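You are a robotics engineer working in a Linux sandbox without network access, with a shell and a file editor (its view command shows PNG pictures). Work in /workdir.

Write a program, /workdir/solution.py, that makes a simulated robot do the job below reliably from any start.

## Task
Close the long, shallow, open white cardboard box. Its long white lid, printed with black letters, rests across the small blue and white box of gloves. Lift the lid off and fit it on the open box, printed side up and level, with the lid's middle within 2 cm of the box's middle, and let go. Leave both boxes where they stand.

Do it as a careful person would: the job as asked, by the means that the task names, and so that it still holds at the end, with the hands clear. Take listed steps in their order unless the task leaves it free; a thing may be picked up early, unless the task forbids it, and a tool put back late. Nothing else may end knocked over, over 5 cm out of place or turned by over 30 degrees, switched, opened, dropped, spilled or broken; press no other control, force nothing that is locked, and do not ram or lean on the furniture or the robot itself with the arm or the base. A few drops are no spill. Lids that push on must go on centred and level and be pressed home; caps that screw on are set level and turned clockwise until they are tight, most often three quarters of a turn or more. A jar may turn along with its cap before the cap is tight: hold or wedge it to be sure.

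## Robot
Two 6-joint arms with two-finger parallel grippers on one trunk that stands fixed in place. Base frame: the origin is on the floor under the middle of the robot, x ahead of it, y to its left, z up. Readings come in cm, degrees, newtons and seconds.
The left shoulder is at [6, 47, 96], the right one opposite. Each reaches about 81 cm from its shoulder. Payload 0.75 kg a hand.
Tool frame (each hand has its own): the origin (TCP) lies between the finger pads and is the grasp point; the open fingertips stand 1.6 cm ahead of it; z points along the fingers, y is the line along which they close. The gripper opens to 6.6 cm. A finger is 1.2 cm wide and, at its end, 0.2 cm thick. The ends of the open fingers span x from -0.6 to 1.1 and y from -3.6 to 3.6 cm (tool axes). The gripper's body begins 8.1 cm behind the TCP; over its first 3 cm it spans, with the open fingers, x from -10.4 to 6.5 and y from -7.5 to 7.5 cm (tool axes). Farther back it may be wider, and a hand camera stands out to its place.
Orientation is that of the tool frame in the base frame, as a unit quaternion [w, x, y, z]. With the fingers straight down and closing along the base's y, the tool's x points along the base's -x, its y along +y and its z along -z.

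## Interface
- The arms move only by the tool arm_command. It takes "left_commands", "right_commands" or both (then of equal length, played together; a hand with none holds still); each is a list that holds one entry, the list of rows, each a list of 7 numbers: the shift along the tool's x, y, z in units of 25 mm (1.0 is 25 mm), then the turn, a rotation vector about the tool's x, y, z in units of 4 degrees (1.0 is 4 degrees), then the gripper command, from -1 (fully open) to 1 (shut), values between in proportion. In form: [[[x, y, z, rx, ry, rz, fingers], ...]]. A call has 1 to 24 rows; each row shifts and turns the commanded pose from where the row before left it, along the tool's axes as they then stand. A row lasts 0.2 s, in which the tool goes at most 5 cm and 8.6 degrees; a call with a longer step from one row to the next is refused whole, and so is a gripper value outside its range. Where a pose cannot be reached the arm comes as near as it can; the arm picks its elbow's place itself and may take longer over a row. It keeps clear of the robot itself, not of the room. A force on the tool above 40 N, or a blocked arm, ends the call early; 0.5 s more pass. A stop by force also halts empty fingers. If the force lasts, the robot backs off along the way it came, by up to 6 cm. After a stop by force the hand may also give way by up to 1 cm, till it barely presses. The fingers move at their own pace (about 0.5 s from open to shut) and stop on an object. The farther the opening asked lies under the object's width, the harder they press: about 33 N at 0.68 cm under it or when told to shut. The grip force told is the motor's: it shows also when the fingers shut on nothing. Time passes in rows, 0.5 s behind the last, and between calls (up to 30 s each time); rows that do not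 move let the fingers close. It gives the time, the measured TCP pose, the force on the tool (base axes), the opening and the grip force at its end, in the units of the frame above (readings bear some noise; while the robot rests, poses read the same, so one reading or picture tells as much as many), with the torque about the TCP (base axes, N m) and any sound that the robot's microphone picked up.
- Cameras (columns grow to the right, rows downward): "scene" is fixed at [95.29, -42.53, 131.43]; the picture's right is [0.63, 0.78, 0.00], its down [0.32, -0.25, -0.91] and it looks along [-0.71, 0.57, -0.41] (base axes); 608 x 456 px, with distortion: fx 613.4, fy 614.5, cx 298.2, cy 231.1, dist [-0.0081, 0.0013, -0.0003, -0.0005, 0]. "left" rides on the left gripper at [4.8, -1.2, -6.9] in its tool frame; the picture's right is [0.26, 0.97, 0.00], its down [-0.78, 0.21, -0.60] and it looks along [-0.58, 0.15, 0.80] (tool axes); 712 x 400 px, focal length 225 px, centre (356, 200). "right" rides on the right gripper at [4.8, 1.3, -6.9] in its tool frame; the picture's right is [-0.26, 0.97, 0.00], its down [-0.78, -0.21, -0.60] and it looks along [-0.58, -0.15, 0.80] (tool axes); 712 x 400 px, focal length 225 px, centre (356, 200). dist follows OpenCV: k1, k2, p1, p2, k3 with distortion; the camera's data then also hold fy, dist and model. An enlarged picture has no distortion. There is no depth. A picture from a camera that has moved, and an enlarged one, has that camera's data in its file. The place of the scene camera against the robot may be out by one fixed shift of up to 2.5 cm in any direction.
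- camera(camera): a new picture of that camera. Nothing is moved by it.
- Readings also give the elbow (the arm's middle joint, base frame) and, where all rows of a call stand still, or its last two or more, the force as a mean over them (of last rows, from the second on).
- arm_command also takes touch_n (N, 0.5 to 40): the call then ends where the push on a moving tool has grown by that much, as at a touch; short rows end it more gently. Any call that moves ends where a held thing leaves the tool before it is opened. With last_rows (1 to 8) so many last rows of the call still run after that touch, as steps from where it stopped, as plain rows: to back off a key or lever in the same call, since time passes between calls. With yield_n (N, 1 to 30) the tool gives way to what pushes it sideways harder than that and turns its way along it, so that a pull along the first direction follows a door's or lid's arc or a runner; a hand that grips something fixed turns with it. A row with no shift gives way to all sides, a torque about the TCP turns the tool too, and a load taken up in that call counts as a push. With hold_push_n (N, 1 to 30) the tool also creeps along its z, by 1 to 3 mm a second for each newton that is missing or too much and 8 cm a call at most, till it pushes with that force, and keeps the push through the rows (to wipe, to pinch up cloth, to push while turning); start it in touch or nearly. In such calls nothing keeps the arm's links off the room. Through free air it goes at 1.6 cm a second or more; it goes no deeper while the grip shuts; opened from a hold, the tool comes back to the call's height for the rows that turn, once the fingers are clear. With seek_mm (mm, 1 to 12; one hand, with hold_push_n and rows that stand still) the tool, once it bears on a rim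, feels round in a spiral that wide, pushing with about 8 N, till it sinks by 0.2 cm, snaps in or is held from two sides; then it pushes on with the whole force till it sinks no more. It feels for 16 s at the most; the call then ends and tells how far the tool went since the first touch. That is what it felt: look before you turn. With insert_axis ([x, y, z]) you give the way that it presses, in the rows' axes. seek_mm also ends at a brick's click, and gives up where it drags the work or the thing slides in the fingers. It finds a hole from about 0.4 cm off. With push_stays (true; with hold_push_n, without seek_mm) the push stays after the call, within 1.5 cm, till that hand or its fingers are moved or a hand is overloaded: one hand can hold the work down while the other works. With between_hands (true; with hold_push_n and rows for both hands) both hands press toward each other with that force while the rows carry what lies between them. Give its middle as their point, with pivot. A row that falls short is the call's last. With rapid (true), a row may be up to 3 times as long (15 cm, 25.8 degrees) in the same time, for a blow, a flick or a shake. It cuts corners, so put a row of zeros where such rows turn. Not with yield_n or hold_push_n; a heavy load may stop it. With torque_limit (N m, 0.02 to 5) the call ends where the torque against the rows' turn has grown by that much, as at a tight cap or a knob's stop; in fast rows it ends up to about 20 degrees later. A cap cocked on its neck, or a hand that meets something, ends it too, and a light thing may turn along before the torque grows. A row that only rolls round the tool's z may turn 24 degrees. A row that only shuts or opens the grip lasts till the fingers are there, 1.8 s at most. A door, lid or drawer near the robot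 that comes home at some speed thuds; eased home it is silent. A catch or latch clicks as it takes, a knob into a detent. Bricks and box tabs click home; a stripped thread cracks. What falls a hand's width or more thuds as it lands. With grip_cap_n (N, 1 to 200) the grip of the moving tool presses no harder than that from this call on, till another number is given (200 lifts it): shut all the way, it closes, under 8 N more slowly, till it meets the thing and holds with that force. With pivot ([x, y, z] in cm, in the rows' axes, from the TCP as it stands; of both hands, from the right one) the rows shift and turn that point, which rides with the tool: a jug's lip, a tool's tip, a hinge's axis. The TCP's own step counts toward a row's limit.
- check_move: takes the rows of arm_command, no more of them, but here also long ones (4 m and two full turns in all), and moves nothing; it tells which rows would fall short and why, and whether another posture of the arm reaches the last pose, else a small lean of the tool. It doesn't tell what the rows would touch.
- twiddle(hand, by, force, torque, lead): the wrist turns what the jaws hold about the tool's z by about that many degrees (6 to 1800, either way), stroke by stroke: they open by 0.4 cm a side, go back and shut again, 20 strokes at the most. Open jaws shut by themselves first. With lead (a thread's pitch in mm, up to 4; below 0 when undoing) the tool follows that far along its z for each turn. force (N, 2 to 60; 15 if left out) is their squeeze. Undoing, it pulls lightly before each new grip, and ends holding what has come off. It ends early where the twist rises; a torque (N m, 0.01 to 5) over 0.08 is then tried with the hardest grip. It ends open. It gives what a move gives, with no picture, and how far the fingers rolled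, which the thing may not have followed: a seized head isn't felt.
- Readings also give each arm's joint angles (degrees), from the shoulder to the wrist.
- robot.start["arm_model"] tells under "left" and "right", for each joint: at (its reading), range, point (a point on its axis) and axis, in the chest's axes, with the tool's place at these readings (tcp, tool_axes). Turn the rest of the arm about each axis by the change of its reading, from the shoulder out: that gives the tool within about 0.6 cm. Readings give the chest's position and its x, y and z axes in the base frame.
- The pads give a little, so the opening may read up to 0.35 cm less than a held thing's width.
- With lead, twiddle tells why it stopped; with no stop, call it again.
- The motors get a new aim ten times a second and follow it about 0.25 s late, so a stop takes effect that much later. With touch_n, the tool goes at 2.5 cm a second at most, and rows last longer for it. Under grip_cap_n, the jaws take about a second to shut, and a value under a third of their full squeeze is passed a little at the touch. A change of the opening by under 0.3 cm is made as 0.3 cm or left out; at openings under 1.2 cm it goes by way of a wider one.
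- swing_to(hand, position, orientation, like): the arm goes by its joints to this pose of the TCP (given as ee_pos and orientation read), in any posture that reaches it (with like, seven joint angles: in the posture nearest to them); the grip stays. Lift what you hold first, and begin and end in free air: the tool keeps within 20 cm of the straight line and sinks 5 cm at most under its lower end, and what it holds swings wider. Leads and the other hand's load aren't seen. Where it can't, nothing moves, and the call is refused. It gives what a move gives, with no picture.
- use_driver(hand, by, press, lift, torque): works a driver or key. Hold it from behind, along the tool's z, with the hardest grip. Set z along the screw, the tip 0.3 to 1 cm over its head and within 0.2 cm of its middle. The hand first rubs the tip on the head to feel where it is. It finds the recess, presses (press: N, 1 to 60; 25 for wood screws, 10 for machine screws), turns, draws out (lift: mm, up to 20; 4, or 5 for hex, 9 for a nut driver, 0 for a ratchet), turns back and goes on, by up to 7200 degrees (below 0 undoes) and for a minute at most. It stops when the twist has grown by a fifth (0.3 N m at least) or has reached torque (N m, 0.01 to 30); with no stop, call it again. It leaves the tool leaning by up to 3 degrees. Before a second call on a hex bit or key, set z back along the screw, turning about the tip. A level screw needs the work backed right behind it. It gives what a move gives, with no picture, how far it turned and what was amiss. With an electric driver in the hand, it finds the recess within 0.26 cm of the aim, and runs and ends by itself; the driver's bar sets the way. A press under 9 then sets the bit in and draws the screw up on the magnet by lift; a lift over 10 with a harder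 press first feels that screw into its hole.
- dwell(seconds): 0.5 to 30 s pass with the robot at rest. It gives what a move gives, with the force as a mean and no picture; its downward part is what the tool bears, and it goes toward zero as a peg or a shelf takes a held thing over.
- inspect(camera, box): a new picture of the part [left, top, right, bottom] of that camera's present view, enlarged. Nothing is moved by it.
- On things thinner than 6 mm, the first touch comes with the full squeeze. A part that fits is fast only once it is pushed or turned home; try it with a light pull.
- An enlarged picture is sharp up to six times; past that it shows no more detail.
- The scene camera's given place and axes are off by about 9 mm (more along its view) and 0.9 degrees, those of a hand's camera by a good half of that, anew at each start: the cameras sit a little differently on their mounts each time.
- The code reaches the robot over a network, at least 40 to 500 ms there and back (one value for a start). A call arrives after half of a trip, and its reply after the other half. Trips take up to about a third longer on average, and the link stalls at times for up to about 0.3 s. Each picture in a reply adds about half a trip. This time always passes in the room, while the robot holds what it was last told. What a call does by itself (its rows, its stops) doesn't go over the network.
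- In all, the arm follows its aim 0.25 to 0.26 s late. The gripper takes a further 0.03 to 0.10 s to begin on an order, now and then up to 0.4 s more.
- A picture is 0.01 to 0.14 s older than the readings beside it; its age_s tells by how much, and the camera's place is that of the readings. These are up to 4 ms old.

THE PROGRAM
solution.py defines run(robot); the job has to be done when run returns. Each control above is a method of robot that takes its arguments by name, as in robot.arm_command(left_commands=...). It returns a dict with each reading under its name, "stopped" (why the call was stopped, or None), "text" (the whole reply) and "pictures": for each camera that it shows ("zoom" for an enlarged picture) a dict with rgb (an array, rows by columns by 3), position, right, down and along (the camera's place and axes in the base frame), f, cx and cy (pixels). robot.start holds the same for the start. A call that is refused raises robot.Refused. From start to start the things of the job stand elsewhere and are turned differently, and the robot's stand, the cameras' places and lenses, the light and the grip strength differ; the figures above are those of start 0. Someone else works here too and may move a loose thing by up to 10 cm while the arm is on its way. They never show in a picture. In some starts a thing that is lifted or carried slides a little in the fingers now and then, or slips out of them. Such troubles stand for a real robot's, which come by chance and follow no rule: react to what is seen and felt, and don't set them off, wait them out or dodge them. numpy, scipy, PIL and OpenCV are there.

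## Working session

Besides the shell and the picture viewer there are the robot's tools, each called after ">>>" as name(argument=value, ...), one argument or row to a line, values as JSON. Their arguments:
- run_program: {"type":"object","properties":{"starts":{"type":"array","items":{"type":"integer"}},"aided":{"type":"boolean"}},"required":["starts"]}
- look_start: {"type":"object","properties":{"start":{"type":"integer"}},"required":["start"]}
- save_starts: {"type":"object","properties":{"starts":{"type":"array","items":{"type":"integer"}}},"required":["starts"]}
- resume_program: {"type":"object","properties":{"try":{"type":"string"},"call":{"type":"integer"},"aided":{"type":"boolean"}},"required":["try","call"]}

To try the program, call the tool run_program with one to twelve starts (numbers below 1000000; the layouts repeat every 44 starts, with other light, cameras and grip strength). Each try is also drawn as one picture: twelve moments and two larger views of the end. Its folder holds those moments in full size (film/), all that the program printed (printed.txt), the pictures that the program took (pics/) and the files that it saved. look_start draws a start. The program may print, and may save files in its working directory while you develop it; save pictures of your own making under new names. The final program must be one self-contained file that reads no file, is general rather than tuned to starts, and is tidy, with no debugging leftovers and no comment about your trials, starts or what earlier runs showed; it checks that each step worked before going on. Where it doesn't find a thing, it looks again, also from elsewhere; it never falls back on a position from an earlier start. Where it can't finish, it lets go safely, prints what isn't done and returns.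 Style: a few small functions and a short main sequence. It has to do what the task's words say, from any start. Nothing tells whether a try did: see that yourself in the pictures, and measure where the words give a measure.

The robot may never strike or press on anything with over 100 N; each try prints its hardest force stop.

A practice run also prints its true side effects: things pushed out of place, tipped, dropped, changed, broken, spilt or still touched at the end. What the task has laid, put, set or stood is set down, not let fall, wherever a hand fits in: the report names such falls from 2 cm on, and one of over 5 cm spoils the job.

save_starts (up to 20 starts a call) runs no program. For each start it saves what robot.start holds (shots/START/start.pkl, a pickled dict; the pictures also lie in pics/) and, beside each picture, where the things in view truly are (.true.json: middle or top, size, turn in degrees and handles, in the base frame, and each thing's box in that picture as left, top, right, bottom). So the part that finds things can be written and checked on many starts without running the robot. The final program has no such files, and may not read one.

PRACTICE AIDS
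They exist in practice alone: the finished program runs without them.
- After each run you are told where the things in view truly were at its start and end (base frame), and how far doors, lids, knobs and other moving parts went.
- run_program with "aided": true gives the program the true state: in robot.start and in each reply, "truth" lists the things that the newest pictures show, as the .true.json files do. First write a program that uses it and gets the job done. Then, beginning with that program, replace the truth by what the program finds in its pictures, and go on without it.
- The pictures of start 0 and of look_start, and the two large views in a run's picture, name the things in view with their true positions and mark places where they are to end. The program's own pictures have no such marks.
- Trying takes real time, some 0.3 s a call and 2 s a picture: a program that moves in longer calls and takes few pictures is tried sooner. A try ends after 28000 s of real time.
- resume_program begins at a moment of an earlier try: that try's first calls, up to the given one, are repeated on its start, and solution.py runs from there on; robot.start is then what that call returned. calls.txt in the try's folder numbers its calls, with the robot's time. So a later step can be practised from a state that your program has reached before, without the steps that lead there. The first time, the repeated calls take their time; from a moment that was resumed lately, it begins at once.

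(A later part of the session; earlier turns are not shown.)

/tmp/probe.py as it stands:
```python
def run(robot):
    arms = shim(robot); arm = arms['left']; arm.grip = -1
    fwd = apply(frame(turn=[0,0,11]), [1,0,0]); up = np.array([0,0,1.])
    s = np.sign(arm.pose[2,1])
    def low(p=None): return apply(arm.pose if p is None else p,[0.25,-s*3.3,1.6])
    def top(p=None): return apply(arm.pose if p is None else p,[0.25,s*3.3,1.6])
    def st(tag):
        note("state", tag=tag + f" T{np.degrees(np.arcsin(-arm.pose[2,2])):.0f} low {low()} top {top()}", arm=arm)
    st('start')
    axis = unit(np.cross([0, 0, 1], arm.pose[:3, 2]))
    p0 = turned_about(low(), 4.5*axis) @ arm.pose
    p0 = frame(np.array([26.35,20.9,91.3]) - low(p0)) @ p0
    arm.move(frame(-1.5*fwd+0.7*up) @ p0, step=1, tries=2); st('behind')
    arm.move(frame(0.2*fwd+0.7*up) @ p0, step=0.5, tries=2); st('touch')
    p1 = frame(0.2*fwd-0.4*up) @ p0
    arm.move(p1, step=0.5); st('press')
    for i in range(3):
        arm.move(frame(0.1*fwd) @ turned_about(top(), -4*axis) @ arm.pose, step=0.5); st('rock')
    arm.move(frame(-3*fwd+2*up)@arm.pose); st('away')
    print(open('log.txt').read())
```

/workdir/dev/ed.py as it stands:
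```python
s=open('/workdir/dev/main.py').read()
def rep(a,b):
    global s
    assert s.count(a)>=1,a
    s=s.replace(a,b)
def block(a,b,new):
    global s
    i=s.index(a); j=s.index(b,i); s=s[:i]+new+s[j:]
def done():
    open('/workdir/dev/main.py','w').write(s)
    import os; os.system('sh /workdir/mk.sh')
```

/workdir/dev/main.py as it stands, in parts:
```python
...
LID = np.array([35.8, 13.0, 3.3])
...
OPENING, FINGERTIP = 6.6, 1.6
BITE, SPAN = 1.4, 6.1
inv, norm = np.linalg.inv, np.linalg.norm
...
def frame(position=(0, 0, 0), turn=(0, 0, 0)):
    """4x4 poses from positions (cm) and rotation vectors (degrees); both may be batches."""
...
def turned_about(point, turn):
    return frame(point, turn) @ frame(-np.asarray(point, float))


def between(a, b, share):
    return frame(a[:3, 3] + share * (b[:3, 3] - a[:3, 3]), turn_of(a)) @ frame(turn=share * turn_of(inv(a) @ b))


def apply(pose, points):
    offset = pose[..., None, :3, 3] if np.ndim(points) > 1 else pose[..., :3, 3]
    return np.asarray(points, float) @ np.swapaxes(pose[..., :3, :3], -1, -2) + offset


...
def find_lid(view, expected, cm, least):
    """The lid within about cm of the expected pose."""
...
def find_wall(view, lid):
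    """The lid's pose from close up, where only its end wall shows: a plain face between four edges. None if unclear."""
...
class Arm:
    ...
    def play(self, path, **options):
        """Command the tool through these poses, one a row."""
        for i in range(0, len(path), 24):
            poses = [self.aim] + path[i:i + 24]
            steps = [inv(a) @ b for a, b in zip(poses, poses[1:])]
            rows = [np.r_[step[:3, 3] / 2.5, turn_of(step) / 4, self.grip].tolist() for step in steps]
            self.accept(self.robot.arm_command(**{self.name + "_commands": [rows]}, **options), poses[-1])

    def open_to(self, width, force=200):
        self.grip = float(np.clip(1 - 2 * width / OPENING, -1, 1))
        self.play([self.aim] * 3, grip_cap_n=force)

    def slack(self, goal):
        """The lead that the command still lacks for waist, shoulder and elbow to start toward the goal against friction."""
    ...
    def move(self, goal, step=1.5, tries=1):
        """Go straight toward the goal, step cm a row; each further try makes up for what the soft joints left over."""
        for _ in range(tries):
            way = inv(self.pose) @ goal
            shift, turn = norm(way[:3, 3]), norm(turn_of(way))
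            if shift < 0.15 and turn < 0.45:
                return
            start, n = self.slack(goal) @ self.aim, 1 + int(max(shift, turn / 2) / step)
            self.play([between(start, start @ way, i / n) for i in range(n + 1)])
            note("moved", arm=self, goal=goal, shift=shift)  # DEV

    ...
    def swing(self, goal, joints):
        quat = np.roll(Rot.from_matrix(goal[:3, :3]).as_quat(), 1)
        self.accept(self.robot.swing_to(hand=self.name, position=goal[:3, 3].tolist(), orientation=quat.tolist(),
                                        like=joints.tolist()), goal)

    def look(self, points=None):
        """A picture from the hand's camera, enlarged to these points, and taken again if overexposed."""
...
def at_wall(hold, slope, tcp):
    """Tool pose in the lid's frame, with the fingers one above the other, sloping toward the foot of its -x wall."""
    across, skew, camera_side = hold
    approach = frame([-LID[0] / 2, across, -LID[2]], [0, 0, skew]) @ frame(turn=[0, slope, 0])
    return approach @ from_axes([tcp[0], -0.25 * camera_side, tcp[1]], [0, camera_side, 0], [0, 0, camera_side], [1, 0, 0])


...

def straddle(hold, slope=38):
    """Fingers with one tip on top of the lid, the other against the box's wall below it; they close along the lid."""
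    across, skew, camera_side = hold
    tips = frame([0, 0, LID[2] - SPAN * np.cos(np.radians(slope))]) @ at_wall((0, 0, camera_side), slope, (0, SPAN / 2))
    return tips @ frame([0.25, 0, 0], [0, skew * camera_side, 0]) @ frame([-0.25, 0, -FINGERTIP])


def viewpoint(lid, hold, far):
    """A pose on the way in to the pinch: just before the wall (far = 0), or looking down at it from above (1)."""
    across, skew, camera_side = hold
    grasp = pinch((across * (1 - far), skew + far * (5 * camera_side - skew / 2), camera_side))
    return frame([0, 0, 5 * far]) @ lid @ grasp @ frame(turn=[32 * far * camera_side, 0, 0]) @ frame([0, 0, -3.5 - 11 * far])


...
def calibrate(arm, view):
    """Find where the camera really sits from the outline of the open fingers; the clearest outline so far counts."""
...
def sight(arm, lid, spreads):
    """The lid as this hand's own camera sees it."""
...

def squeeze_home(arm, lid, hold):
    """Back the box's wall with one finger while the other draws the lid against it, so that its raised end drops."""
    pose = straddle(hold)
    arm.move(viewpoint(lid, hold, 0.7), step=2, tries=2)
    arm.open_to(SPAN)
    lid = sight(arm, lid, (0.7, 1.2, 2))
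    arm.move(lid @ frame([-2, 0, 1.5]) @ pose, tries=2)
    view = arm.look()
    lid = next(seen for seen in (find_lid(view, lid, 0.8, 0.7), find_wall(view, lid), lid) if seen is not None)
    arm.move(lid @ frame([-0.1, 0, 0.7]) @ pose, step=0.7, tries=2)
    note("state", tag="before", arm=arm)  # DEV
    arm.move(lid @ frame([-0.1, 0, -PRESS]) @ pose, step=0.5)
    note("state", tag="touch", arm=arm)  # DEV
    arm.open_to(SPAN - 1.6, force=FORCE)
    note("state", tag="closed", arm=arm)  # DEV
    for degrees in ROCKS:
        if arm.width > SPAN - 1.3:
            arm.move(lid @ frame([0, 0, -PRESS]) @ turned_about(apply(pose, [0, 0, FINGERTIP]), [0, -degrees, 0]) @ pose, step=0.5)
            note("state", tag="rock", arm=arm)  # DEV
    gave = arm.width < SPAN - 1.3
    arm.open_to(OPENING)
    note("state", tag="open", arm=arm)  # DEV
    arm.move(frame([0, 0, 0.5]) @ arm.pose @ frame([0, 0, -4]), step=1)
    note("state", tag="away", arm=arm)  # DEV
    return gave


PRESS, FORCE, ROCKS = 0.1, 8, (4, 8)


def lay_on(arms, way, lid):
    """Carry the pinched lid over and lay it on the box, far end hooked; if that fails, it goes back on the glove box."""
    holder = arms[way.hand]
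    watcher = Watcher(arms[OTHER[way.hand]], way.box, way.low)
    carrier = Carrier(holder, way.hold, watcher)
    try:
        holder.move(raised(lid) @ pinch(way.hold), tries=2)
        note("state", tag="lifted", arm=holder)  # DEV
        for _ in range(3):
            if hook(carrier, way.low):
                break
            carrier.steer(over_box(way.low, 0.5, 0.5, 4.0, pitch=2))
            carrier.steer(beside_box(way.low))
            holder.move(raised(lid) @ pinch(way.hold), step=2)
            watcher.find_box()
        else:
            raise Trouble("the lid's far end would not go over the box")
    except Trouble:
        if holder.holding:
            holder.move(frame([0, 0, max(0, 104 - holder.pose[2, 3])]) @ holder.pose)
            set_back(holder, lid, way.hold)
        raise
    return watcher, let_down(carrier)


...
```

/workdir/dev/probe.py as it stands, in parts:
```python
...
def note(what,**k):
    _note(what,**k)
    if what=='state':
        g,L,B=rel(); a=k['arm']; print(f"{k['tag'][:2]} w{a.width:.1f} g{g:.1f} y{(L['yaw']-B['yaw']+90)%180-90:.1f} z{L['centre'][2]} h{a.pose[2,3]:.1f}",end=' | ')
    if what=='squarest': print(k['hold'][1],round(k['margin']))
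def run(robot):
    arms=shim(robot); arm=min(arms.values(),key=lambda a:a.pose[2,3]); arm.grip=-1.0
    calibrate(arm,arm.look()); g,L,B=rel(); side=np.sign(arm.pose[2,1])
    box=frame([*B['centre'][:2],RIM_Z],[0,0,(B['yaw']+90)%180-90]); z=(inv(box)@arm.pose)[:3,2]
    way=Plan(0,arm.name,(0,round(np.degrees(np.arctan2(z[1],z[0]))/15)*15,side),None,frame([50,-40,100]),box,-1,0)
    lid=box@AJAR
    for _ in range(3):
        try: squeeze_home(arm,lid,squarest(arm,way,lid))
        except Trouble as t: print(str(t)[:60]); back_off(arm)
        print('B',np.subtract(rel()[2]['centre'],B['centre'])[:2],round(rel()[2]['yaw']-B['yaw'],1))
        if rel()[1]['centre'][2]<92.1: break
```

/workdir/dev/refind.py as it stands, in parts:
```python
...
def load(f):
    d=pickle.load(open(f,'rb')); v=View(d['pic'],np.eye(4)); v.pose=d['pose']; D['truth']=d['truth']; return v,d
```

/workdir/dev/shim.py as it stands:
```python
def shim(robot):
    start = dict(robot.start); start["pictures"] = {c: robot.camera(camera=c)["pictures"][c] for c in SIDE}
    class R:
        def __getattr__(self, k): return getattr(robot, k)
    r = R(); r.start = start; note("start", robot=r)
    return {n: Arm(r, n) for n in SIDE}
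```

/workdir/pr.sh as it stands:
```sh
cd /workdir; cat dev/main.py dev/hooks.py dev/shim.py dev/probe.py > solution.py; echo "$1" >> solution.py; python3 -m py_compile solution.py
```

View /tmp/s.png

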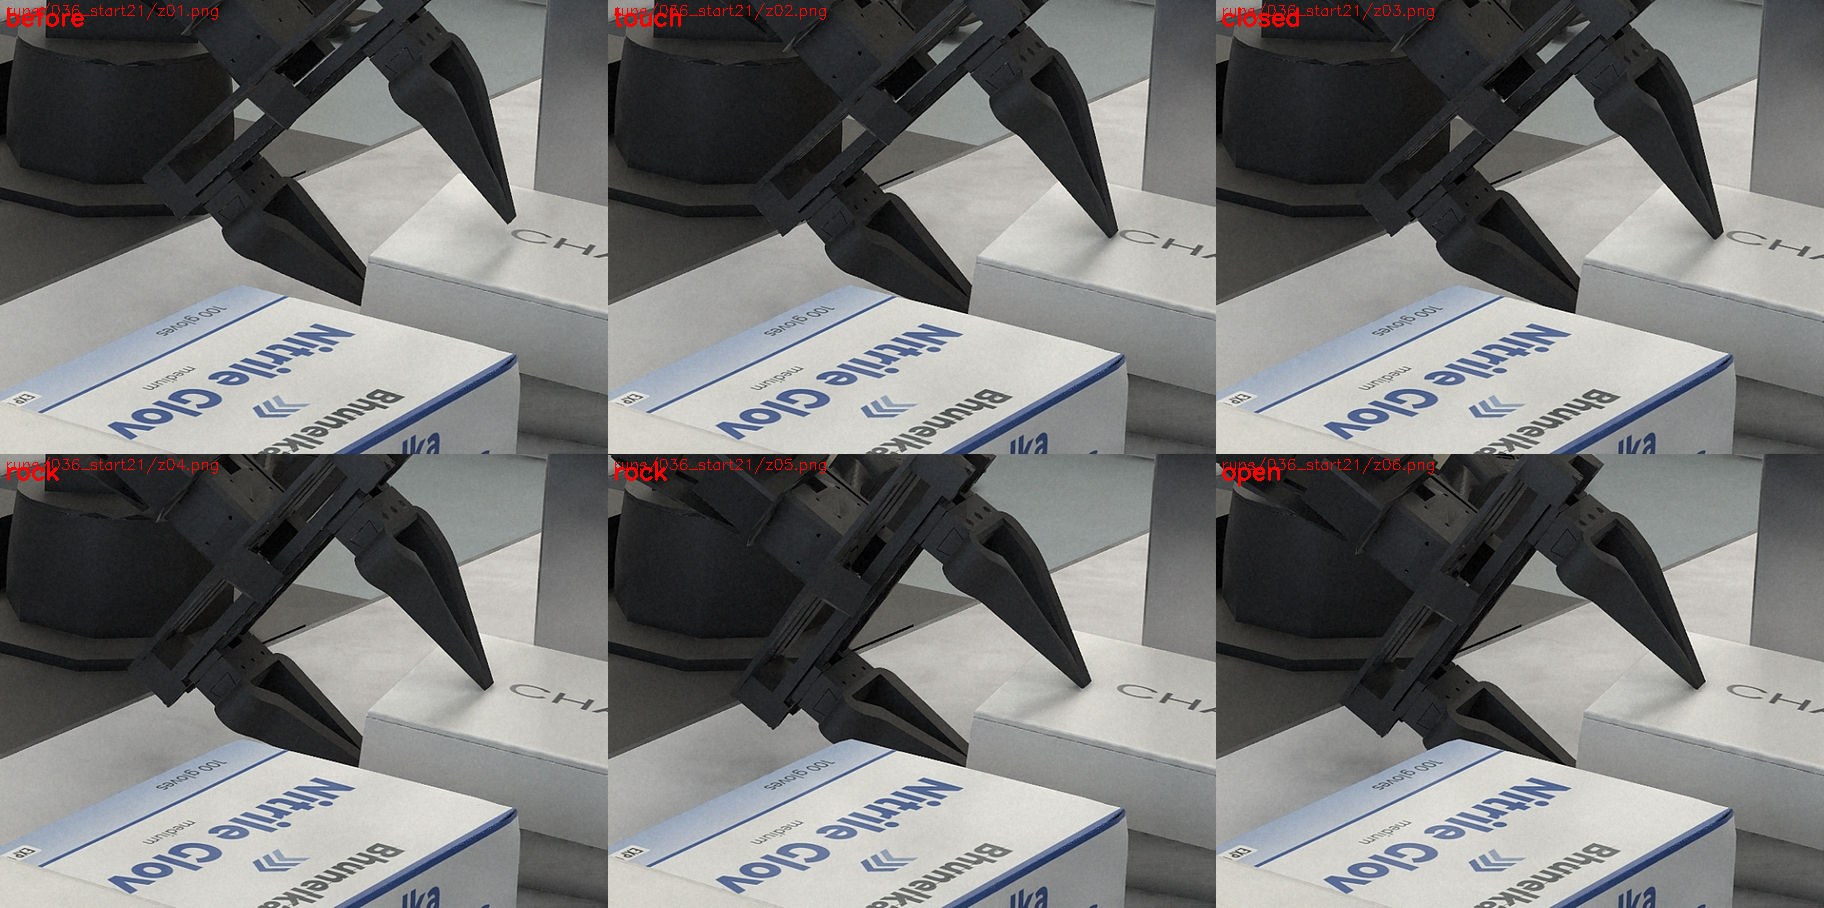

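```bash
cd /workdir; cat > /tmp/e.py <<'E'
exec(open('/workdir/dev/ed.py').read())
rep("BITE, SPAN = 1.4, 6.1","BITE = 1.4")
block("def straddle(","def viewpoint(",'''def straddle(hold, slope=32):
    """Open fingers with one tip on top of the lid, the other against the box's wall below it; they close along the lid."""
    across, skew, camera_side = hold
    tips = frame([0, 0, LID[2] - OPENING * np.cos(np.radians(slope))]) @ at_wall((0, 0, camera_side), slope, (0, OPENING / 2))
    return tips @ frame([0.25, 0, 0], [0, skew * camera_side, 0]) @ frame([-0.25, 0, -FINGERTIP])


''')
block("def squeeze_home(","def lay_on(",'''def squeeze_home(arm, lid, hold):
    """Back the box's wall with one finger while the other draws the lid against it, so that its raised end drops."""
    arm.move(viewpoint(lid, hold, 0.7), step=2, tries=2)
    lid = sight(arm, lid, (0.7, 1.2, 2))
    arm.move(lid @ frame([-2, 0, 1.2]) @ straddle(hold), tries=2)
    view = arm.look()
    lid = next(seen for seen in (find_lid(view, lid, 0.8, 0.7), find_wall(view, lid), lid) if seen is not None)
    arm.move(lid @ frame([-0.7, 0, 0.9]) @ straddle(hold), step=0.7, tries=2)
    for _ in range(3):
        arm.move(lid @ frame([0.3, 0, 0.6]) @ straddle(hold, 36), step=0.7)
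        note("state", tag="before", arm=arm)  # DEV
        arm.move(lid @ frame([0.3, 0, -PRESS]) @ straddle(hold, SLOPE), step=0.5)
        note("state", tag="touch", arm=arm)  # DEV
        arm.open_to(4.4, force=FORCE)
        note("state", tag="closed", arm=arm)  # DEV
        tips = apply(arm.pose, [0, 0, FINGERTIP])
        arm.play([turned_about(tips, -degrees * lid[:3, 1]) @ arm.aim for degrees in np.linspace(0, ROCK, ROWS)])
        note("state", tag="rock", arm=arm)  # DEV
        gave = arm.width < 4.8
        arm.open_to(OPENING)
        if gave:
            break
    arm.move(frame([0, 0, 0.5]) @ arm.pose @ frame([0, 0, -4]), step=1)
    note("state", tag="away", arm=arm)  # DEV
    return gave


PRESS, SLOPE, FORCE, ROCK, ROWS = 0.2, 40, 8, 12, 48


''')
rep('''            start, n = self.slack(goal) @ self.aim, 1 + int(max(shift, turn / 2) / step)
''','''            if norm((self.aim - self.pose)[:3, 3]) > 3:
                self.play([between(self.aim, self.pose, share) for share in (0.2, 0.4, 0.6)])
            start, n = self.slack(goal) @ self.aim, 1 + int(max(shift, turn / 2) / step)
''') if 0 else None
done()
E
python3 /tmp/e.py; python3 - <<'E'
import pickle,numpy as np,glob
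np.set_printoptions(precision=2,suppress=True)
r=pickle.load(open('/workdir/runs/035_start21/rec.pkl','rb'))
for c in r[-7:]: print((c['rows']-c['pose'])[:3,3],c['f'],c['q'])
m=[]
for d in glob.glob('/workdir/runs/028*/rec.pkl'):
    m+=[(c['rows']-c['pose'])[:3,3] for c in pickle.load(open(d,'rb'))]
m=np.array(m); print(np.percentile(m,[0,1,50,99,100],axis=0))
E
sed -i 's/for _ in range(3):$/for _ in range(2):/' dev/probe.py; sh pr.sh ""
```

```text
[-0.4   0.19 -2.69] [-0.1, 1.2, 11.7] [56.1, 20.5, 0.0, 97.3, 125.6, -56.5, 7.2]
[-0.43  0.24 -2.7 ] [-3.8, 4.3, 10.5] [56.2, 20.6, 0.0, 97.2, 125.4, -56.5, 7.4]
[-0.64  0.45 -3.49] [-1.1, 0.4, 17.7] [57.3, 21.0, 0.0, 98.9, 120.4, -56.5, 12.7]
[-0.79  0.69 -4.13] [0.9, -1.5, 20.5] [58.5, 21.6, 0.0, 100.7, 114.7, -57.2, 18.0]
[-0.82  0.96 -4.73] [-2.7, 2.7, 26.3] [59.7, 22.7, 0.0, 101.9, 109.7, -59.2, 23.1]
[-0.86  1.09 -5.23] [0.0, -1.2, 28.7] [60.7, 23.4, 0.0, 103.7, 104.6, -60.3, 28.3]
[-0.84  1.1  -5.15] [-0.3, -1.1, 28.3] [60.9, 23.8, 0.0, 103.8, 103.9, -60.9, 29.0]
[[-0.97 -0.97 -1.47]
 [-0.89 -0.73 -0.92]
 [-0.03 -0.    0.95]
 [ 0.37  0.59  3.73]
 [ 0.48  1.01  4.82]]
```

>>> resume_program(
  try="028_start21",
  call=65,
  aided=true,
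)

```text
start 21: the program ran to its end; ended at 168 s after 40 calls; force stops 0; side effects: none; picture: runs/037_start21/film.png
truly, at the start (base frame, cm): chart paper box lid middle [49.0, -10.3, 98.2], turned 0.0 degrees; chart paper box middle [60.9, 16.4, 91.6], turned 11.0 degrees; centrifuge power button middle [53.7, -61.4, 92.6], slid to -0.0 (shut 0.0, open 0.2); centrifuge speed knob middle [53.0, -56.0, 93.2], turned to 0.0 degrees (shut 0.0, open 270.0); centrifuge lid middle [67.9, -53.0, 107.6], turned to -0.0 degrees (shut 0.0, open 100.0); centrifuge middle [68.2, -53.0, 98.0], turned -90.0 degrees
truly, at the end (base frame, cm): chart paper box lid middle [66.2, 17.2, 93.3], turned 13.0 degrees; chart paper box middle [64.8, 17.0, 91.6], turned 13.0 degrees; box of nitrile gloves middle [49.0, -10.3, 93.3], turned -90.0 degrees; warming bath return hose middle [62.3, 38.0, 128.3]; warming bath cord middle [84.2, 16.7, 114.8]; steel bath lid middle [51.5, 51.0, 120.7], turned -90.0 degrees
truly, parts that move: centrifuge power button slides from 0 (shut) to 2 (open) mm: -0 at the start, -0 to -0 on the way, -0 at the end; centrifuge speed knob turns from 0 (shut) to 270 (open) degrees: 0 at the start, 0 to 0 on the way, 0 at the end; centrifuge lid turns from 0 (shut) to 100 (open) degrees: -0 at the start, -0 to -0 on the way, -0 at the end
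0 31
be w6.6 g1.3 y1.0 z93.3 h96.6 | to w6.5 g1.3 y0.0 z93.3 h96.2 | cl w4.4 g1.3 y0.0 z93.3 h95.4 | ro w4.4 g1.9 y0.0 z93.3 h95.5 | aw w6.6 g1.9 y0.0 z93.3 h99.7 | B [ 0.9 -0.2] 1.0
0 31
be w6.6 g2.0 y0.0 z93.3 h94.7 | to w6.6 g2.0 y0.0 z93.3 h94.6 | cl w6.2 g1.8 y0.0 z93.3 h94.7 | ro w4.9 g1.4 y0.0 z93.3 h94.7 | be w6.6 g1.4 y0.0 z93.3 h96.1 | to w6.6 g1.4 y0.0 z93.3 h96.0 | cl w4.5 g1.4 y0.0 z93.3 h95.9 | ro w4.5 g1.4 y0.0 z93.3 h96.1 | aw w6.6 g1.4 y0.0 z93.3 h100.5 | B [4.6 0.4] 1.0
```

```bash
cd /workdir; cat > dev/rec.py <<'E'
import pickle,numpy as np,sys
np.set_printoptions(precision=2,suppress=True,linewidth=200)
r=pickle.load(open(sys.argv[1]+'/rec.pkl','rb'))
for c in r[int(sys.argv[2]):int(sys.argv[3])]: print(c['name'][0],c['t'],c['pose'][:3,3],'lead',(c['rows']-c['pose'])[:3,3],'s%.0f'%np.degrees(np.arcsin(-c['pose'][2,2])),c['f'],c['q'][:4])
E
python3 dev/rec.py runs/037_start21 0 40; grep -v 'L\[' runs/037_start21/log.txt
```

```text
l 84.6 [ 33.    12.19 105.9 ] lead [ 0.13 -0.19  0.04] s30 [0.8, 2.8, -6.4] [75.0, 6.9, 0.0, 100.8]
l 85.6 [ 33.22  11.87 105.66] lead [ 0.31 -0.27 -1.2 ] s31 [-2.9, 12.5, -3.4] [74.7, 8.0, 0.0, 99.5]
l 89.0 [41.14 14.97 94.7 ] lead [ 0.21 -0.12 -1.39] s38 [-8.2, 10.4, 0.8] [61.1, 19.7, 0.0, 100.6]
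l 90.0 [41.46 14.43 94.89] lead [ 0.17 -0.25 -1.22] s38 [-7.5, 10.3, 0.8] [61.0, 20.1, 0.0, 99.6]
l 92.5 [43.04 14.65 94.89] lead [ 0.21 -0.12 -1.26] s38 [-8.1, 11.0, 0.8] [58.9, 20.7, 0.0, 98.6]
l 93.5 [43.17 14.66 96.56] lead [ 0.    0.12 -0.02] s38 [7.7, -14.7, -2.9] [58.7, 18.5, 0.0, 98.9]
l 95.1 [44.36 14.98 96.57] lead [ 0.17 -0.22 -1.39] s41 [-8.6, 10.9, 0.3] [56.0, 18.8, 0.0, 96.2]
l 97.1 [44.89 14.61 96.19] lead [-0.2   0.22 -3.36] s44 [-11.7, 13.7, 14.5] [54.9, 19.8, 0.0, 94.0]
l 99.1 [44.83 14.51 95.44] lead [-0.14  0.32 -2.61] s45 [-6.4, 6.1, 9.6] [54.8, 20.5, 0.0, 93.9]
l 104.5 [45.12 14.44 95.5 ] lead [-0.27  0.43 -2.78] s39 [-2.9, 2.9, 12.1] [56.2, 21.2, 0.0, 96.0]
l 109.9 [45.51 14.6  95.47] lead [-0.49  0.31 -2.85] s33 [2.9, -2.4, 13.6] [57.3, 22.2, 0.0, 98.4]
l 111.3 [45.85 14.71 96.29] lead [-0.83  0.2  -3.67] s31 [1.2, 4.8, 17.0] [57.1, 21.7, 0.0, 98.2]
l 113.1 [41.91 14.02 99.68] lead [-0.11  0.16  0.06] s32 [8.8, -13.9, -3.2] [61.9, 15.9, 0.0, 99.5]
l 115.0 [ 33.07  12.24 105.68] lead [-0.   -0.16  0.18] s31 [2.2, -3.7, -6.3] [74.8, 7.1, 0.0, 100.7]
l 116.0 [ 33.    12.06 105.75] lead [ 0.4  -0.43 -1.14] s31 [-3.1, 13.1, -3.2] [74.9, 7.5, 0.0, 99.9]
l 120.7 [43.45 14.96 94.36] lead [ 0.13 -0.07 -1.52] s38 [-8.5, 10.4, 3.2] [58.4, 22.1, 0.0, 97.4]
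l 121.7 [43.78 14.36 94.72] lead [ 0.04 -0.2  -1.3 ] s39 [-7.1, 11.6, 1.4] [58.4, 22.5, 0.0, 95.8]
l 124.4 [45.21 14.42 94.91] lead [ 0.27 -0.15 -1.34] s39 [-9.2, 11.9, 0.4] [56.6, 23.1, 0.0, 94.3]
l 125.4 [45.37 14.33 94.94] lead [ 0.27 -0.09 -1.38] s39 [-6.7, 7.5, 2.0] [56.4, 23.3, 0.0, 94.1]
l 126.8 [46.55 14.7  94.67] lead [ 0.29 -0.08 -1.38] s42 [-10.1, 10.7, 1.2] [54.0, 24.1, 0.0, 91.3]
l 128.6 [46.87 14.5  94.6 ] lead [ 0.15  0.19 -1.9 ] s46 [-9.0, 7.9, 5.1] [52.8, 24.4, 0.0, 89.0]
l 134.6 [47.03 14.38 94.72] lead [-0.01  0.31 -2.02] s46 [-2.7, -0.3, 7.8] [52.6, 24.4, 0.0, 88.7]
l 140.0 [47.35 14.39 94.72] lead [-0.24  0.32 -2.12] s40 [1.8, -7.8, 9.9] [53.9, 24.8, 0.0, 91.3]
l 145.5 [47.49 14.38 94.73] lead [-0.27  0.36 -2.23] s34 [-0.3, -2.5, 8.5] [55.3, 25.5, 0.0, 93.9]
l 146.9 [47.44 14.47 94.07] lead [-0.22  0.27 -1.57] s34 [-1.8, 2.0, 3.7] [55.2, 26.1, 0.0, 94.0]
l 149.1 [46.6  14.71 96.06] lead [0.02 0.01 0.72] s42 [-0.3, -0.3, -8.6] [53.8, 22.1, 0.0, 91.6]
l 151.1 [46.81 14.88 95.97] lead [-0.02 -0.06 -1.24] s46 [-10.0, 13.2, -2.0] [52.3, 22.4, 0.0, 89.4]
l 153.5 [46.84 14.86 95.91] lead [-0.05 -0.04 -1.18] s46 [-7.5, 8.1, 0.6] [52.3, 22.6, 0.0, 89.0]
l 158.9 [47.09 14.73 96.08] lead [-0.29  0.1  -1.47] s40 [-0.2, 1.8, 3.0] [53.8, 22.9, 0.0, 91.3]
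l 164.4 [47.01 14.82 96.1 ] lead [-0.19  0.01 -1.61] s34 [-0.3, 2.3, 3.7] [55.4, 23.4, 0.0, 94.2]
l 166.2 [46.99 14.82 96.04] lead [-0.17  0.01 -1.55] s34 [-4.0, 4.8, -1.5] [55.4, 23.4, 0.0, 94.2]
l 168.0 [ 43.67  14.01 100.53] lead [-0.13  0.13  0.04] s33 [9.4, -12.6, -3.0] [59.8, 17.4, 0.0, 95.1]
1 fingers m0.98 [-0.42  0.07  0.58] ypr -0.3 -0.1 0.3
squarest hold=(0, 0, np.float64(-1.0)) margin=30.7702937815977
2 find lid m0.98 sat0.00 [60.4  18.59 93.64] ypr 13.5 6.4 2.4 off [ 0.35  1.49 -0.94]
3 find lid m0.74 sat0.00 [60.87 18.55 93.91] ypr 13.0 6.3 1.6 off [0.41 0.02 0.29]
3 near m0.74 v0.00 off [ 0.32 -0.12  0.3 ] ypr -0.5 3.0 -0.8
squarest hold=(0, 0, np.float64(-1.0)) margin=30.7702937815977
4 find lid m0.69 sat0.00 [60.64 17.33 94.71] ypr 15.3 8.1 3.2 off [ 0.22 -0.32  0.65]
5 find lid m0.97 sat0.00 [62.62 18.69 93.47] ypr 14.0 6.6 2.4 off [ 2.55  0.97 -0.87]
6 find lid m0.75 sat0.00 [63.12 18.48 93.84] ypr 13.9 6.6 1.7 off [ 0.38 -0.27  0.44]
6 near m0.72 v0.00 off [ 0.38 -0.35  0.45] ypr 0.2 0.2 -0.5
```

```bash
cd /workdir; python3 - <<'E'
s=open('dev/probe.py').read()
s=s.replace("    calibrate(arm,arm.look()); g,L,B","    arm.swing(frame([0,0,3])@arm.pose,np.array(arm.reply[arm.name+'_joint angles']))\n    calibrate(arm,arm.look()); g,L,B")
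s=s.replace("    if what=='state':\n","    if what=='state' and k['tag']!='before':\n")
open('dev/probe.py','w').write(s)
E
sh pr.sh ""
```

```text
(no output)
```

>>> resume_program(
  try="028_start21",
  call=65,
  aided=true,
)

```text
start 21: the program ran to its end; ended at 154 s after 34 calls; force stops 0; side effects: none; picture: runs/038_start21/film.png
truly, at the start (base frame, cm): chart paper box lid middle [49.0, -10.3, 98.2], turned 0.0 degrees; chart paper box middle [60.9, 16.4, 91.6], turned 11.0 degrees; centrifuge power button middle [53.7, -61.4, 92.6], slid to -0.0 (shut 0.0, open 0.2); centrifuge speed knob middle [53.0, -56.0, 93.2], turned to 0.0 degrees (shut 0.0, open 270.0); centrifuge lid middle [67.9, -53.0, 107.6], turned to -0.0 degrees (shut 0.0, open 100.0); centrifuge middle [68.2, -53.0, 98.0], turned -90.0 degrees
truly, at the end (base frame, cm): chart paper box lid middle [63.3, 16.7, 91.9], turned 13.0 degrees; chart paper box middle [63.2, 16.7, 91.6], turned 13.0 degrees; box of nitrile gloves middle [49.0, -10.3, 93.3], turned -90.0 degrees; warming bath cord middle [84.2, 16.7, 114.8]
truly, parts that move: centrifuge power button slides from 0 (shut) to 2 (open) mm: -0 at the start, -0 to -0 on the way, -0 at the end; centrifuge speed knob turns from 0 (shut) to 270 (open) degrees: 0 at the start, 0 to 0 on the way, 0 at the end; centrifuge lid turns from 0 (shut) to 100 (open) degrees: -0 at the start, -0 to -0 on the way, -0 at the end
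0 31
to w6.6 g0.6 y1.0 z93.3 h94.5 | cl w6.2 g0.5 y0.0 z93.4 h94.7 | ro w4.6 g0.3 y0.0 z93.4 h94.8 | aw w6.6 g0.3 y0.0 z93.4 h96.5 | B [1.4 0. ] 1.0
0 31
to w6.6 g0.3 y0.0 z93.3 h94.4 | cl w6.5 g0.3 y0.0 z93.4 h94.5 | ro w4.3 g0.1 y0.0 z92.5 h93.7 | aw w6.6 g0.1 y0.0 z91.9 h96.0 | B [3.  0.1] 1.0
```

```bash
cd /workdir; cat > /tmp/e.py <<'E'
exec(open('/workdir/dev/ed.py').read())
block("    for _ in range(3):\n        arm.move(lid @ frame([0.3, 0, 0.6])","def lay_on(",'''    arm.move(lid @ frame([-0.1, 0, -0.2]) @ straddle(hold, 40), step=0.4)
    note("state", tag="touch", arm=arm)  # DEV
    arm.open_to(4.3, force=8)
    note("state", tag="closed", arm=arm)  # DEV
    tips = apply(arm.pose, [0, 0, FINGERTIP])
    arm.play([frame(-0.8 * share * lid[:3, 0]) @ turned_about(tips, -12 * share * lid[:3, 1]) @ arm.aim
              for share in np.linspace(0, 1, 36)])
    note("state", tag="rock", arm=arm)  # DEV
    gave = arm.width < 4.5
    arm.open_to(OPENING)
    arm.move(frame([0, 0, 0.5]) @ arm.pose @ frame([0, 0, -4]), step=1)
    note("state", tag="away", arm=arm)  # DEV
    return gave


''')
done()
E
python3 /tmp/e.py; sed -i 's/for _ in range(2):$/for _ in range(4):/' dev/probe.py; sh pr.sh ""
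```

```text
(no output)
```

>>> resume_program(
  try="028_start21",
  call=65,
  aided=true,
)

```text
start 21: the program ran to its end; ended at 181 s after 47 calls; force stops 0; side effects: none; picture: runs/039_start21/film.png
truly, at the start (base frame, cm): chart paper box lid middle [49.0, -10.3, 98.2], turned 0.0 degrees; chart paper box middle [60.9, 16.4, 91.6], turned 11.0 degrees; centrifuge power button middle [53.7, -61.4, 92.6], slid to -0.0 (shut 0.0, open 0.2); centrifuge speed knob middle [53.0, -56.0, 93.2], turned to 0.0 degrees (shut 0.0, open 270.0); centrifuge lid middle [67.9, -53.0, 107.6], turned to -0.0 degrees (shut 0.0, open 100.0); centrifuge middle [68.2, -53.0, 98.0], turned -90.0 degrees
truly, at the end (base frame, cm): chart paper box lid middle [62.9, 16.6, 91.9], turned 13.0 degrees; chart paper box middle [62.8, 16.6, 91.6], turned 13.0 degrees; box of nitrile gloves middle [49.0, -10.3, 93.3], turned -90.0 degrees; warming bath cord middle [84.2, 16.7, 114.8]
truly, parts that move: centrifuge power button slides from 0 (shut) to 2 (open) mm: -0 at the start, -0 to -0 on the way, -0 at the end; centrifuge speed knob turns from 0 (shut) to 270 (open) degrees: 0 at the start, 0 to 0 on the way, 0 at the end; centrifuge lid turns from 0 (shut) to 100 (open) degrees: -0 at the start, -0 to -0 on the way, -0 at the end
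0 31
to w6.6 g0.7 y1.0 z93.4 h94.5 | cl w6.2 g0.6 y0.0 z93.4 h94.6 | ro w4.4 g0.4 y0.0 z93.4 h94.9 | aw w6.5 g0.4 y0.0 z93.4 h97.0 | B [1. 0.] 1.0
0 31
to w6.6 g0.4 y0.0 z93.4 h94.5 | cl w6.1 g0.4 y0.0 z93.4 h94.7 | ro w4.4 g0.2 y0.0 z93.4 h94.9 | aw w6.5 g0.2 y0.0 z93.4 h97.1 | B [1.7 0. ] 1.0
0 31
to w6.6 g0.3 y0.0 z93.4 h94.5 | cl w6.1 g0.2 y0.0 z93.4 h94.7 | ro w4.4 g0.1 y0.0 z91.9 h94.7 | aw w6.6 g0.1 y0.0 z91.9 h97.1 | B [2.6 0. ] 1.0
```

>>> resume_program(
  try="028_start0",
  call=67,
  aided=true,
)

```text
start 0: the program ran to its end; ended at 109 s after 19 calls; force stops 0; side effects: none; picture: runs/040_start0/film.png
truly, at the start (base frame, cm): chart paper box lid middle [54.0, -5.1, 98.2], turned 0.0 degrees; chart paper box middle [44.8, 19.5, 91.6], turned -170.0 degrees; box of nitrile gloves middle [54.0, -5.1, 93.3], turned -90.0 degrees; steel bath lid middle [56.5, 56.0, 120.7], turned -90.0 degrees
truly, at the end (base frame, cm): chart paper box lid middle [44.4, 19.6, 91.9], turned 11.0 degrees; chart paper box middle [44.3, 19.6, 91.6], turned -169.0 degrees; box of nitrile gloves middle [54.0, -5.1, 93.3], turned -90.0 degrees
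0 12
to w6.6 g0.9 y0.0 z93.3 h94.2 | cl w6.0 g0.5 y0.0 z93.4 h94.4 | ro w4.3 g0.1 y0.0 z91.9 h94.7 | aw w6.6 g0.1 y0.0 z91.9 h97.5 | B [ 0.5 -0.1] 0.0
```

>>> resume_program(
  try="028_start25",
  call=89,
  aided=true,
)

```text
start 25: the program crashed; ended at 161 s after 17 calls; force stops 1, the hardest at 40 N; side effects: none; picture: runs/041_start25/film.png
truly, at the start (base frame, cm): chart paper box lid middle [44.0, 0.4, 98.2], turned 0.0 degrees; chart paper box middle [35.8, 31.3, 91.6], turned 164.0 degrees; centrifuge speed knob middle [48.1, -46.0, 93.2], turned to 0.0 degrees (shut 0.0, open 270.0); centrifuge power button middle [48.7, -51.4, 92.6], slid to -0.0 (shut 0.0, open 0.2); centrifuge lid middle [62.9, -43.0, 107.6], turned to -0.0 degrees (shut 0.0, open 100.0); centrifuge middle [63.2, -43.0, 98.0], turned -90.0 degrees; box of nitrile gloves middle [44.0, 0.4, 93.3], turned -90.0 degrees
truly, at the end (base frame, cm): chart paper box lid middle [37.2, 31.3, 93.3], turned -13.0 degrees; chart paper box middle [36.0, 31.6, 91.6], turned 167.0 degrees; box of nitrile gloves middle [44.0, 0.4, 93.3], turned -90.0 degrees
truly, parts that move: centrifuge speed knob turns from 0 (shut) to 270 (open) degrees: 0 at the start, 0 to 0 on the way, 0 at the end; centrifuge power button slides from 0 (shut) to 2 (open) mm: -0 at the start, -0 to -0 on the way, -0 at the end; centrifuge lid turns from 0 (shut) to 100 (open) degrees: -0 at the start, -0 to -0 on the way, -0 at the end
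60 10
stopped in row 7 (left hand): the force on the tool passed i
B [0. 0.] 0.0
60 0
Traceback (most recent call last):
  File "solution.py", line 964, in run
    try: squeeze_home(arm,lid,squarest(arm,way,lid))
         ~~~~~~~~~~~~^^^^^^^^^^^^^^^^^^^^^^^^^^^^^^^
  File "solution.py", line 786, in squeeze_home
    arm.move(viewpoint(lid, hold, 0.7), step=2, tries=2)
    ~~~~~~~~^^^^^^^^^^^^^^^^^^^^^^^^^^^^^^^^^^^^^^^^^^^^
  File "solution.py", line 373, in move
    self.play([between(start, start @ way, i / n) for i in range(n + 1)])
    ~~~~~~~~~^^^^^^^^^^^^^^^^^^^^^^^^^^^^^^^^^^^^^^^^^^^^^^^^^^^^^^^^^^^^
  File "solution.py", line 347, in play
    self.accept(self.robot.arm_command(**{self.name + "_commands": [rows]}, **options), poses[-1])
                ~~~~~~~~~~~~~~~~~~~~~~^^^^^^^^^^^^^^^^^^^^^^^^^^^^^^^^^^^^^^^^^^^^^^^^
Refused: row 1 steps farther than a row can; nothing moved
```

```bash
cd /workdir; python3 dev/rec.py runs/041_start25 0 40; cat runs/041_start25/log.txt | cut -c1-150; python3 dev/rec.py runs/040_start0 0 40; cut -c1-150 runs/040_start0/log.txt
```

```text
l 137.7 [ 16.47  40.37 100.62] lead [ 0.09 -0.16  0.57] s42 [-1.0, -1.4, -11.8] [87.7, -30.7, 0.0, 141.8]
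l 140.5 [ 10.35  31.38 104.34] lead [-0.05 -0.33  0.34] s30 [4.8, 10.6, -5.1] [113.4, -12.8, 0.0, 126.8]
l 141.7 [ 10.29  31.24 104.31] lead [-0.05 -0.3   0.2 ] s30 [5.9, 9.7, -2.7] [113.6, -12.3, 0.0, 126.7]
l 146.1 [18.12 35.49 95.3 ] lead [ 0.15  0.14 -0.05] s17 [-1.6, -5.3, 6.2] [88.9, 5.9, 0.0, 137.9]
l 147.4 [18.23 35.65 95.19] lead [ 0.06  0.16 -0.02] s16 [-1.3, -2.8, 6.1] [88.5, 6.2, 0.0, 138.1]
l 151.6 [20.23 34.67 94.55] lead [ 0.15 -0.39 -0.38] s18 [-9.7, 12.9, 17.6] [81.8, 8.9, 0.0, 133.9]
l 153.0 [20.35 34.68 94.59] lead [ 0.06 -0.37 -0.85] s18 [-10.6, 6.6, 26.8] [81.3, 8.9, 0.0, 133.7]
l 155.1 [20.6  34.62 94.73] lead [ 0.49 -0.59 -2.45] s18 [-1.2, -3.9, 3.7] [80.7, 8.9, 0.0, 133.3]
l 156.5 [20.6  34.63 94.74] lead [ 0.   -0.01 -0.01] s18 [-0.3, -3.3, 2.5] [80.7, 8.9, 0.0, 133.3]
l 158.3 [18.13 30.48 96.3 ] lead [ 0.   -0.29  0.1 ] s19 [0.4, 13.0, 0.4] [86.1, 11.2, 0.0, 124.4]
l 160.4 [ 18.08  30.43 108.13] lead [-0.14  0.44  8.59] s20 [-0.7, 1.1, -9.9] [86.2, -2.2, 0.0, 114.4]
L[35.9 31.9 93.4] y-14 t5 z[90.2 96.6] B[35.4 32.0] y166.0
1 fingers m0.90 [ 0.38 -0.09 -0.39] ypr 0.1 -0.1 -0.0
squarest hold=(0, 60, np.float64(1.0)) margin=10.344510908188596
2 find lid m0.93 sat0.00 [36.71 33.12 95.07] ypr -12.4 4.5 1.0 off [ 0.66  0.92 -0.09]
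3 find lid m0.79 sat0.06 [37.53 33.21 91.65] ypr -9.7 13.6 2.2 off [ 1.02 -0.53 -0.47]
3 near m0.81 v0.00 off [-0.22 -0.15  0.12] ypr -0.2 -2.5 -0.6
squarest hold=(0, 60, np.float64(1.0)) margin=0.4781587065336481
l 78.0 [24.9  18.09 98.7 ] lead [ 0.07 -0.18  1.4 ] s44 [-0.1, 1.4, -9.1] [81.5, -3.6, 0.0, 121.0]
l 80.1 [ 17.01  15.41 104.41] lead [-0.1  -0.31  0.57] s32 [3.0, 12.9, -4.4] [99.8, 0.6, 0.0, 110.9]
l 81.0 [ 16.96  15.3  104.49] lead [-0.13 -0.25  0.5 ] s31 [3.8, 12.6, -4.1] [100.1, 1.3, 0.0, 110.4]
l 84.8 [24.69 18.3  94.57] lead [0.2  0.06 0.05] s40 [-1.5, -3.6, 6.4] [83.2, 5.6, 0.0, 121.1]
l 85.8 [24.75 18.29 94.34] lead [ 0.12 -0.08  0.1 ] s40 [-1.2, 0.2, 4.5] [83.0, 5.8, 0.0, 121.1]
l 88.3 [26.39 18.   94.29] lead [ 0.2  -0.08  0.96] s41 [0.9, -13.5, -2.5] [80.0, 5.5, 0.0, 121.1]
l 89.3 [26.56 17.98 94.42] lead [ 0.17 -0.39  0.51] s41 [-2.6, 13.5, -0.7] [79.9, 5.5, 0.0, 121.0]
l 92.0 [27.51 18.14 94.23] lead [ 0.19 -0.29  0.74] s48 [-3.9, 0.9, -2.2] [75.0, 3.9, 0.0, 119.3]
l 98.0 [27.61 18.02 94.44] lead [ 0.09 -0.17  0.53] s48 [-1.2, -4.1, 3.1] [74.8, 3.6, 0.0, 119.0]
l 103.3 [26.91 17.66 94.75] lead [0.06 0.06 0.14] s41 [1.8, -2.8, 4.6] [79.2, 4.7, 0.0, 121.1]
l 106.2 [26.6  17.61 94.71] lead [-0.01  0.05  0.13] s37 [1.5, -2.7, 4.3] [81.2, 6.0, 0.0, 121.9]
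l 107.6 [26.62 17.8  94.63] lead [-0.03 -0.14  0.21] s37 [0.8, 4.7, 1.4] [81.3, 6.1, 0.0, 122.2]
l 109.3 [23.52 17.11 97.53] lead [-0.07 -0.26  1.34] s37 [1.8, 1.9, -9.7] [86.9, 3.4, 0.0, 119.2]
L[44.2 19.8 93.4] y11 t5 z[90.2 96.6] B[43.8 19.7] y-169.0
1 fingers m0.88 [-0.46  0.03  0.66] ypr 0.4 -0.1 -0.2
squarest hold=(0, 0, np.float64(-1.0)) margin=12.350919259880783
2 find lid m0.32 sat0.00 [45.42 19.72 94.54] ypr 8.6 6.5 -0.3 off [1.26 0.46 0.07]
3 find lid m0.93 sat0.00 [43.78 21.51 92.24] ypr 10.9 8.5 5.3 off [ 0.15  1.97 -1.71]
4 find lid m0.71 sat0.00 [44.36 21.11 92.67] ypr 10.8 8.7 3.6 off [ 0.42 -0.46  0.62]
4 near m0.77 v0.00 off [ 0.53 -0.43  0.55] ypr 0.5 1.1 -1.4
touch 92.0 [27.51 18.14 94.23] s48 w 6.59 0.6 L[44.7 19.9 93.3] y11 t5 z[90.1 96.5] B[43.8 19.7] y-169.0
closed 98.0 [27.61 18.02 94.44] s48 w 5.98 5.5 L[44.6 19.7 93.4] y11 t5 z[90.2 96.5] B[44.1 19.6] y-169.0
rock 106.2 [26.6  17.61 94.71] s37 w 4.26 0.0 L[44.4 19.6 91.9] y11 t0 z[90.2 93.5] B[44.3 19.6] y-169.0
away 109.3 [23.52 17.11 97.53] s37 w 6.59 0.2 L[44.4 19.6 91.9] y11 t0 z[90.2 93.5] B[44.3 19.6] y-169.0
```

View /workdir/runs/041_start25/film.png

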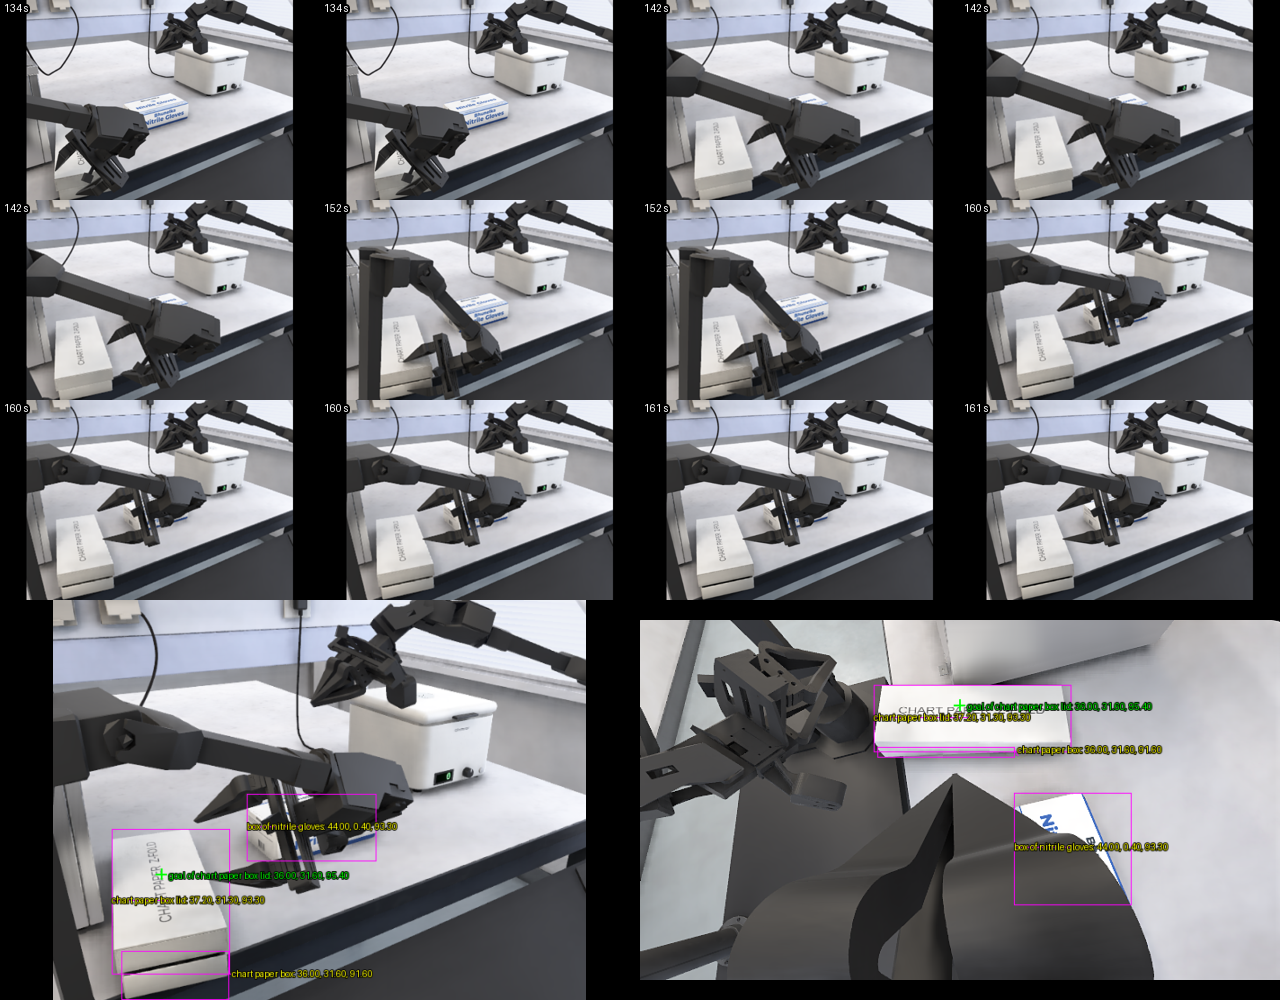

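```bash
cd /workdir; tail -4 runs/041_start25/calls.txt | cut -c1-400; python3 - <<'E'
import pickle,numpy as np,glob
np.set_printoptions(precision=2,suppress=True,linewidth=200)
for d in sorted(glob.glob('/workdir/runs/02[678]*/rec.pkl')):
    for i,c in enumerate(pickle.load(open(d,'rb'))):
        l=(c['rows']-c['pose'])[:3,3]
        if np.linalg.norm(l)>3.3: print(d[14:26],i,c['name'][0],c['t'],c['pose'][:3,3],l,c['f'],c['q'])
E
```

```text
102 155.1 s arm_command
103 156.5 s arm_command
104 158.3 s arm_command
105 160.4 s arm_commandTraceback (most recent call last):
  File "<stdin>", line 5, in <module>
ValueError: operands could not be broadcast together with shapes (3,7) (4,4) 
```

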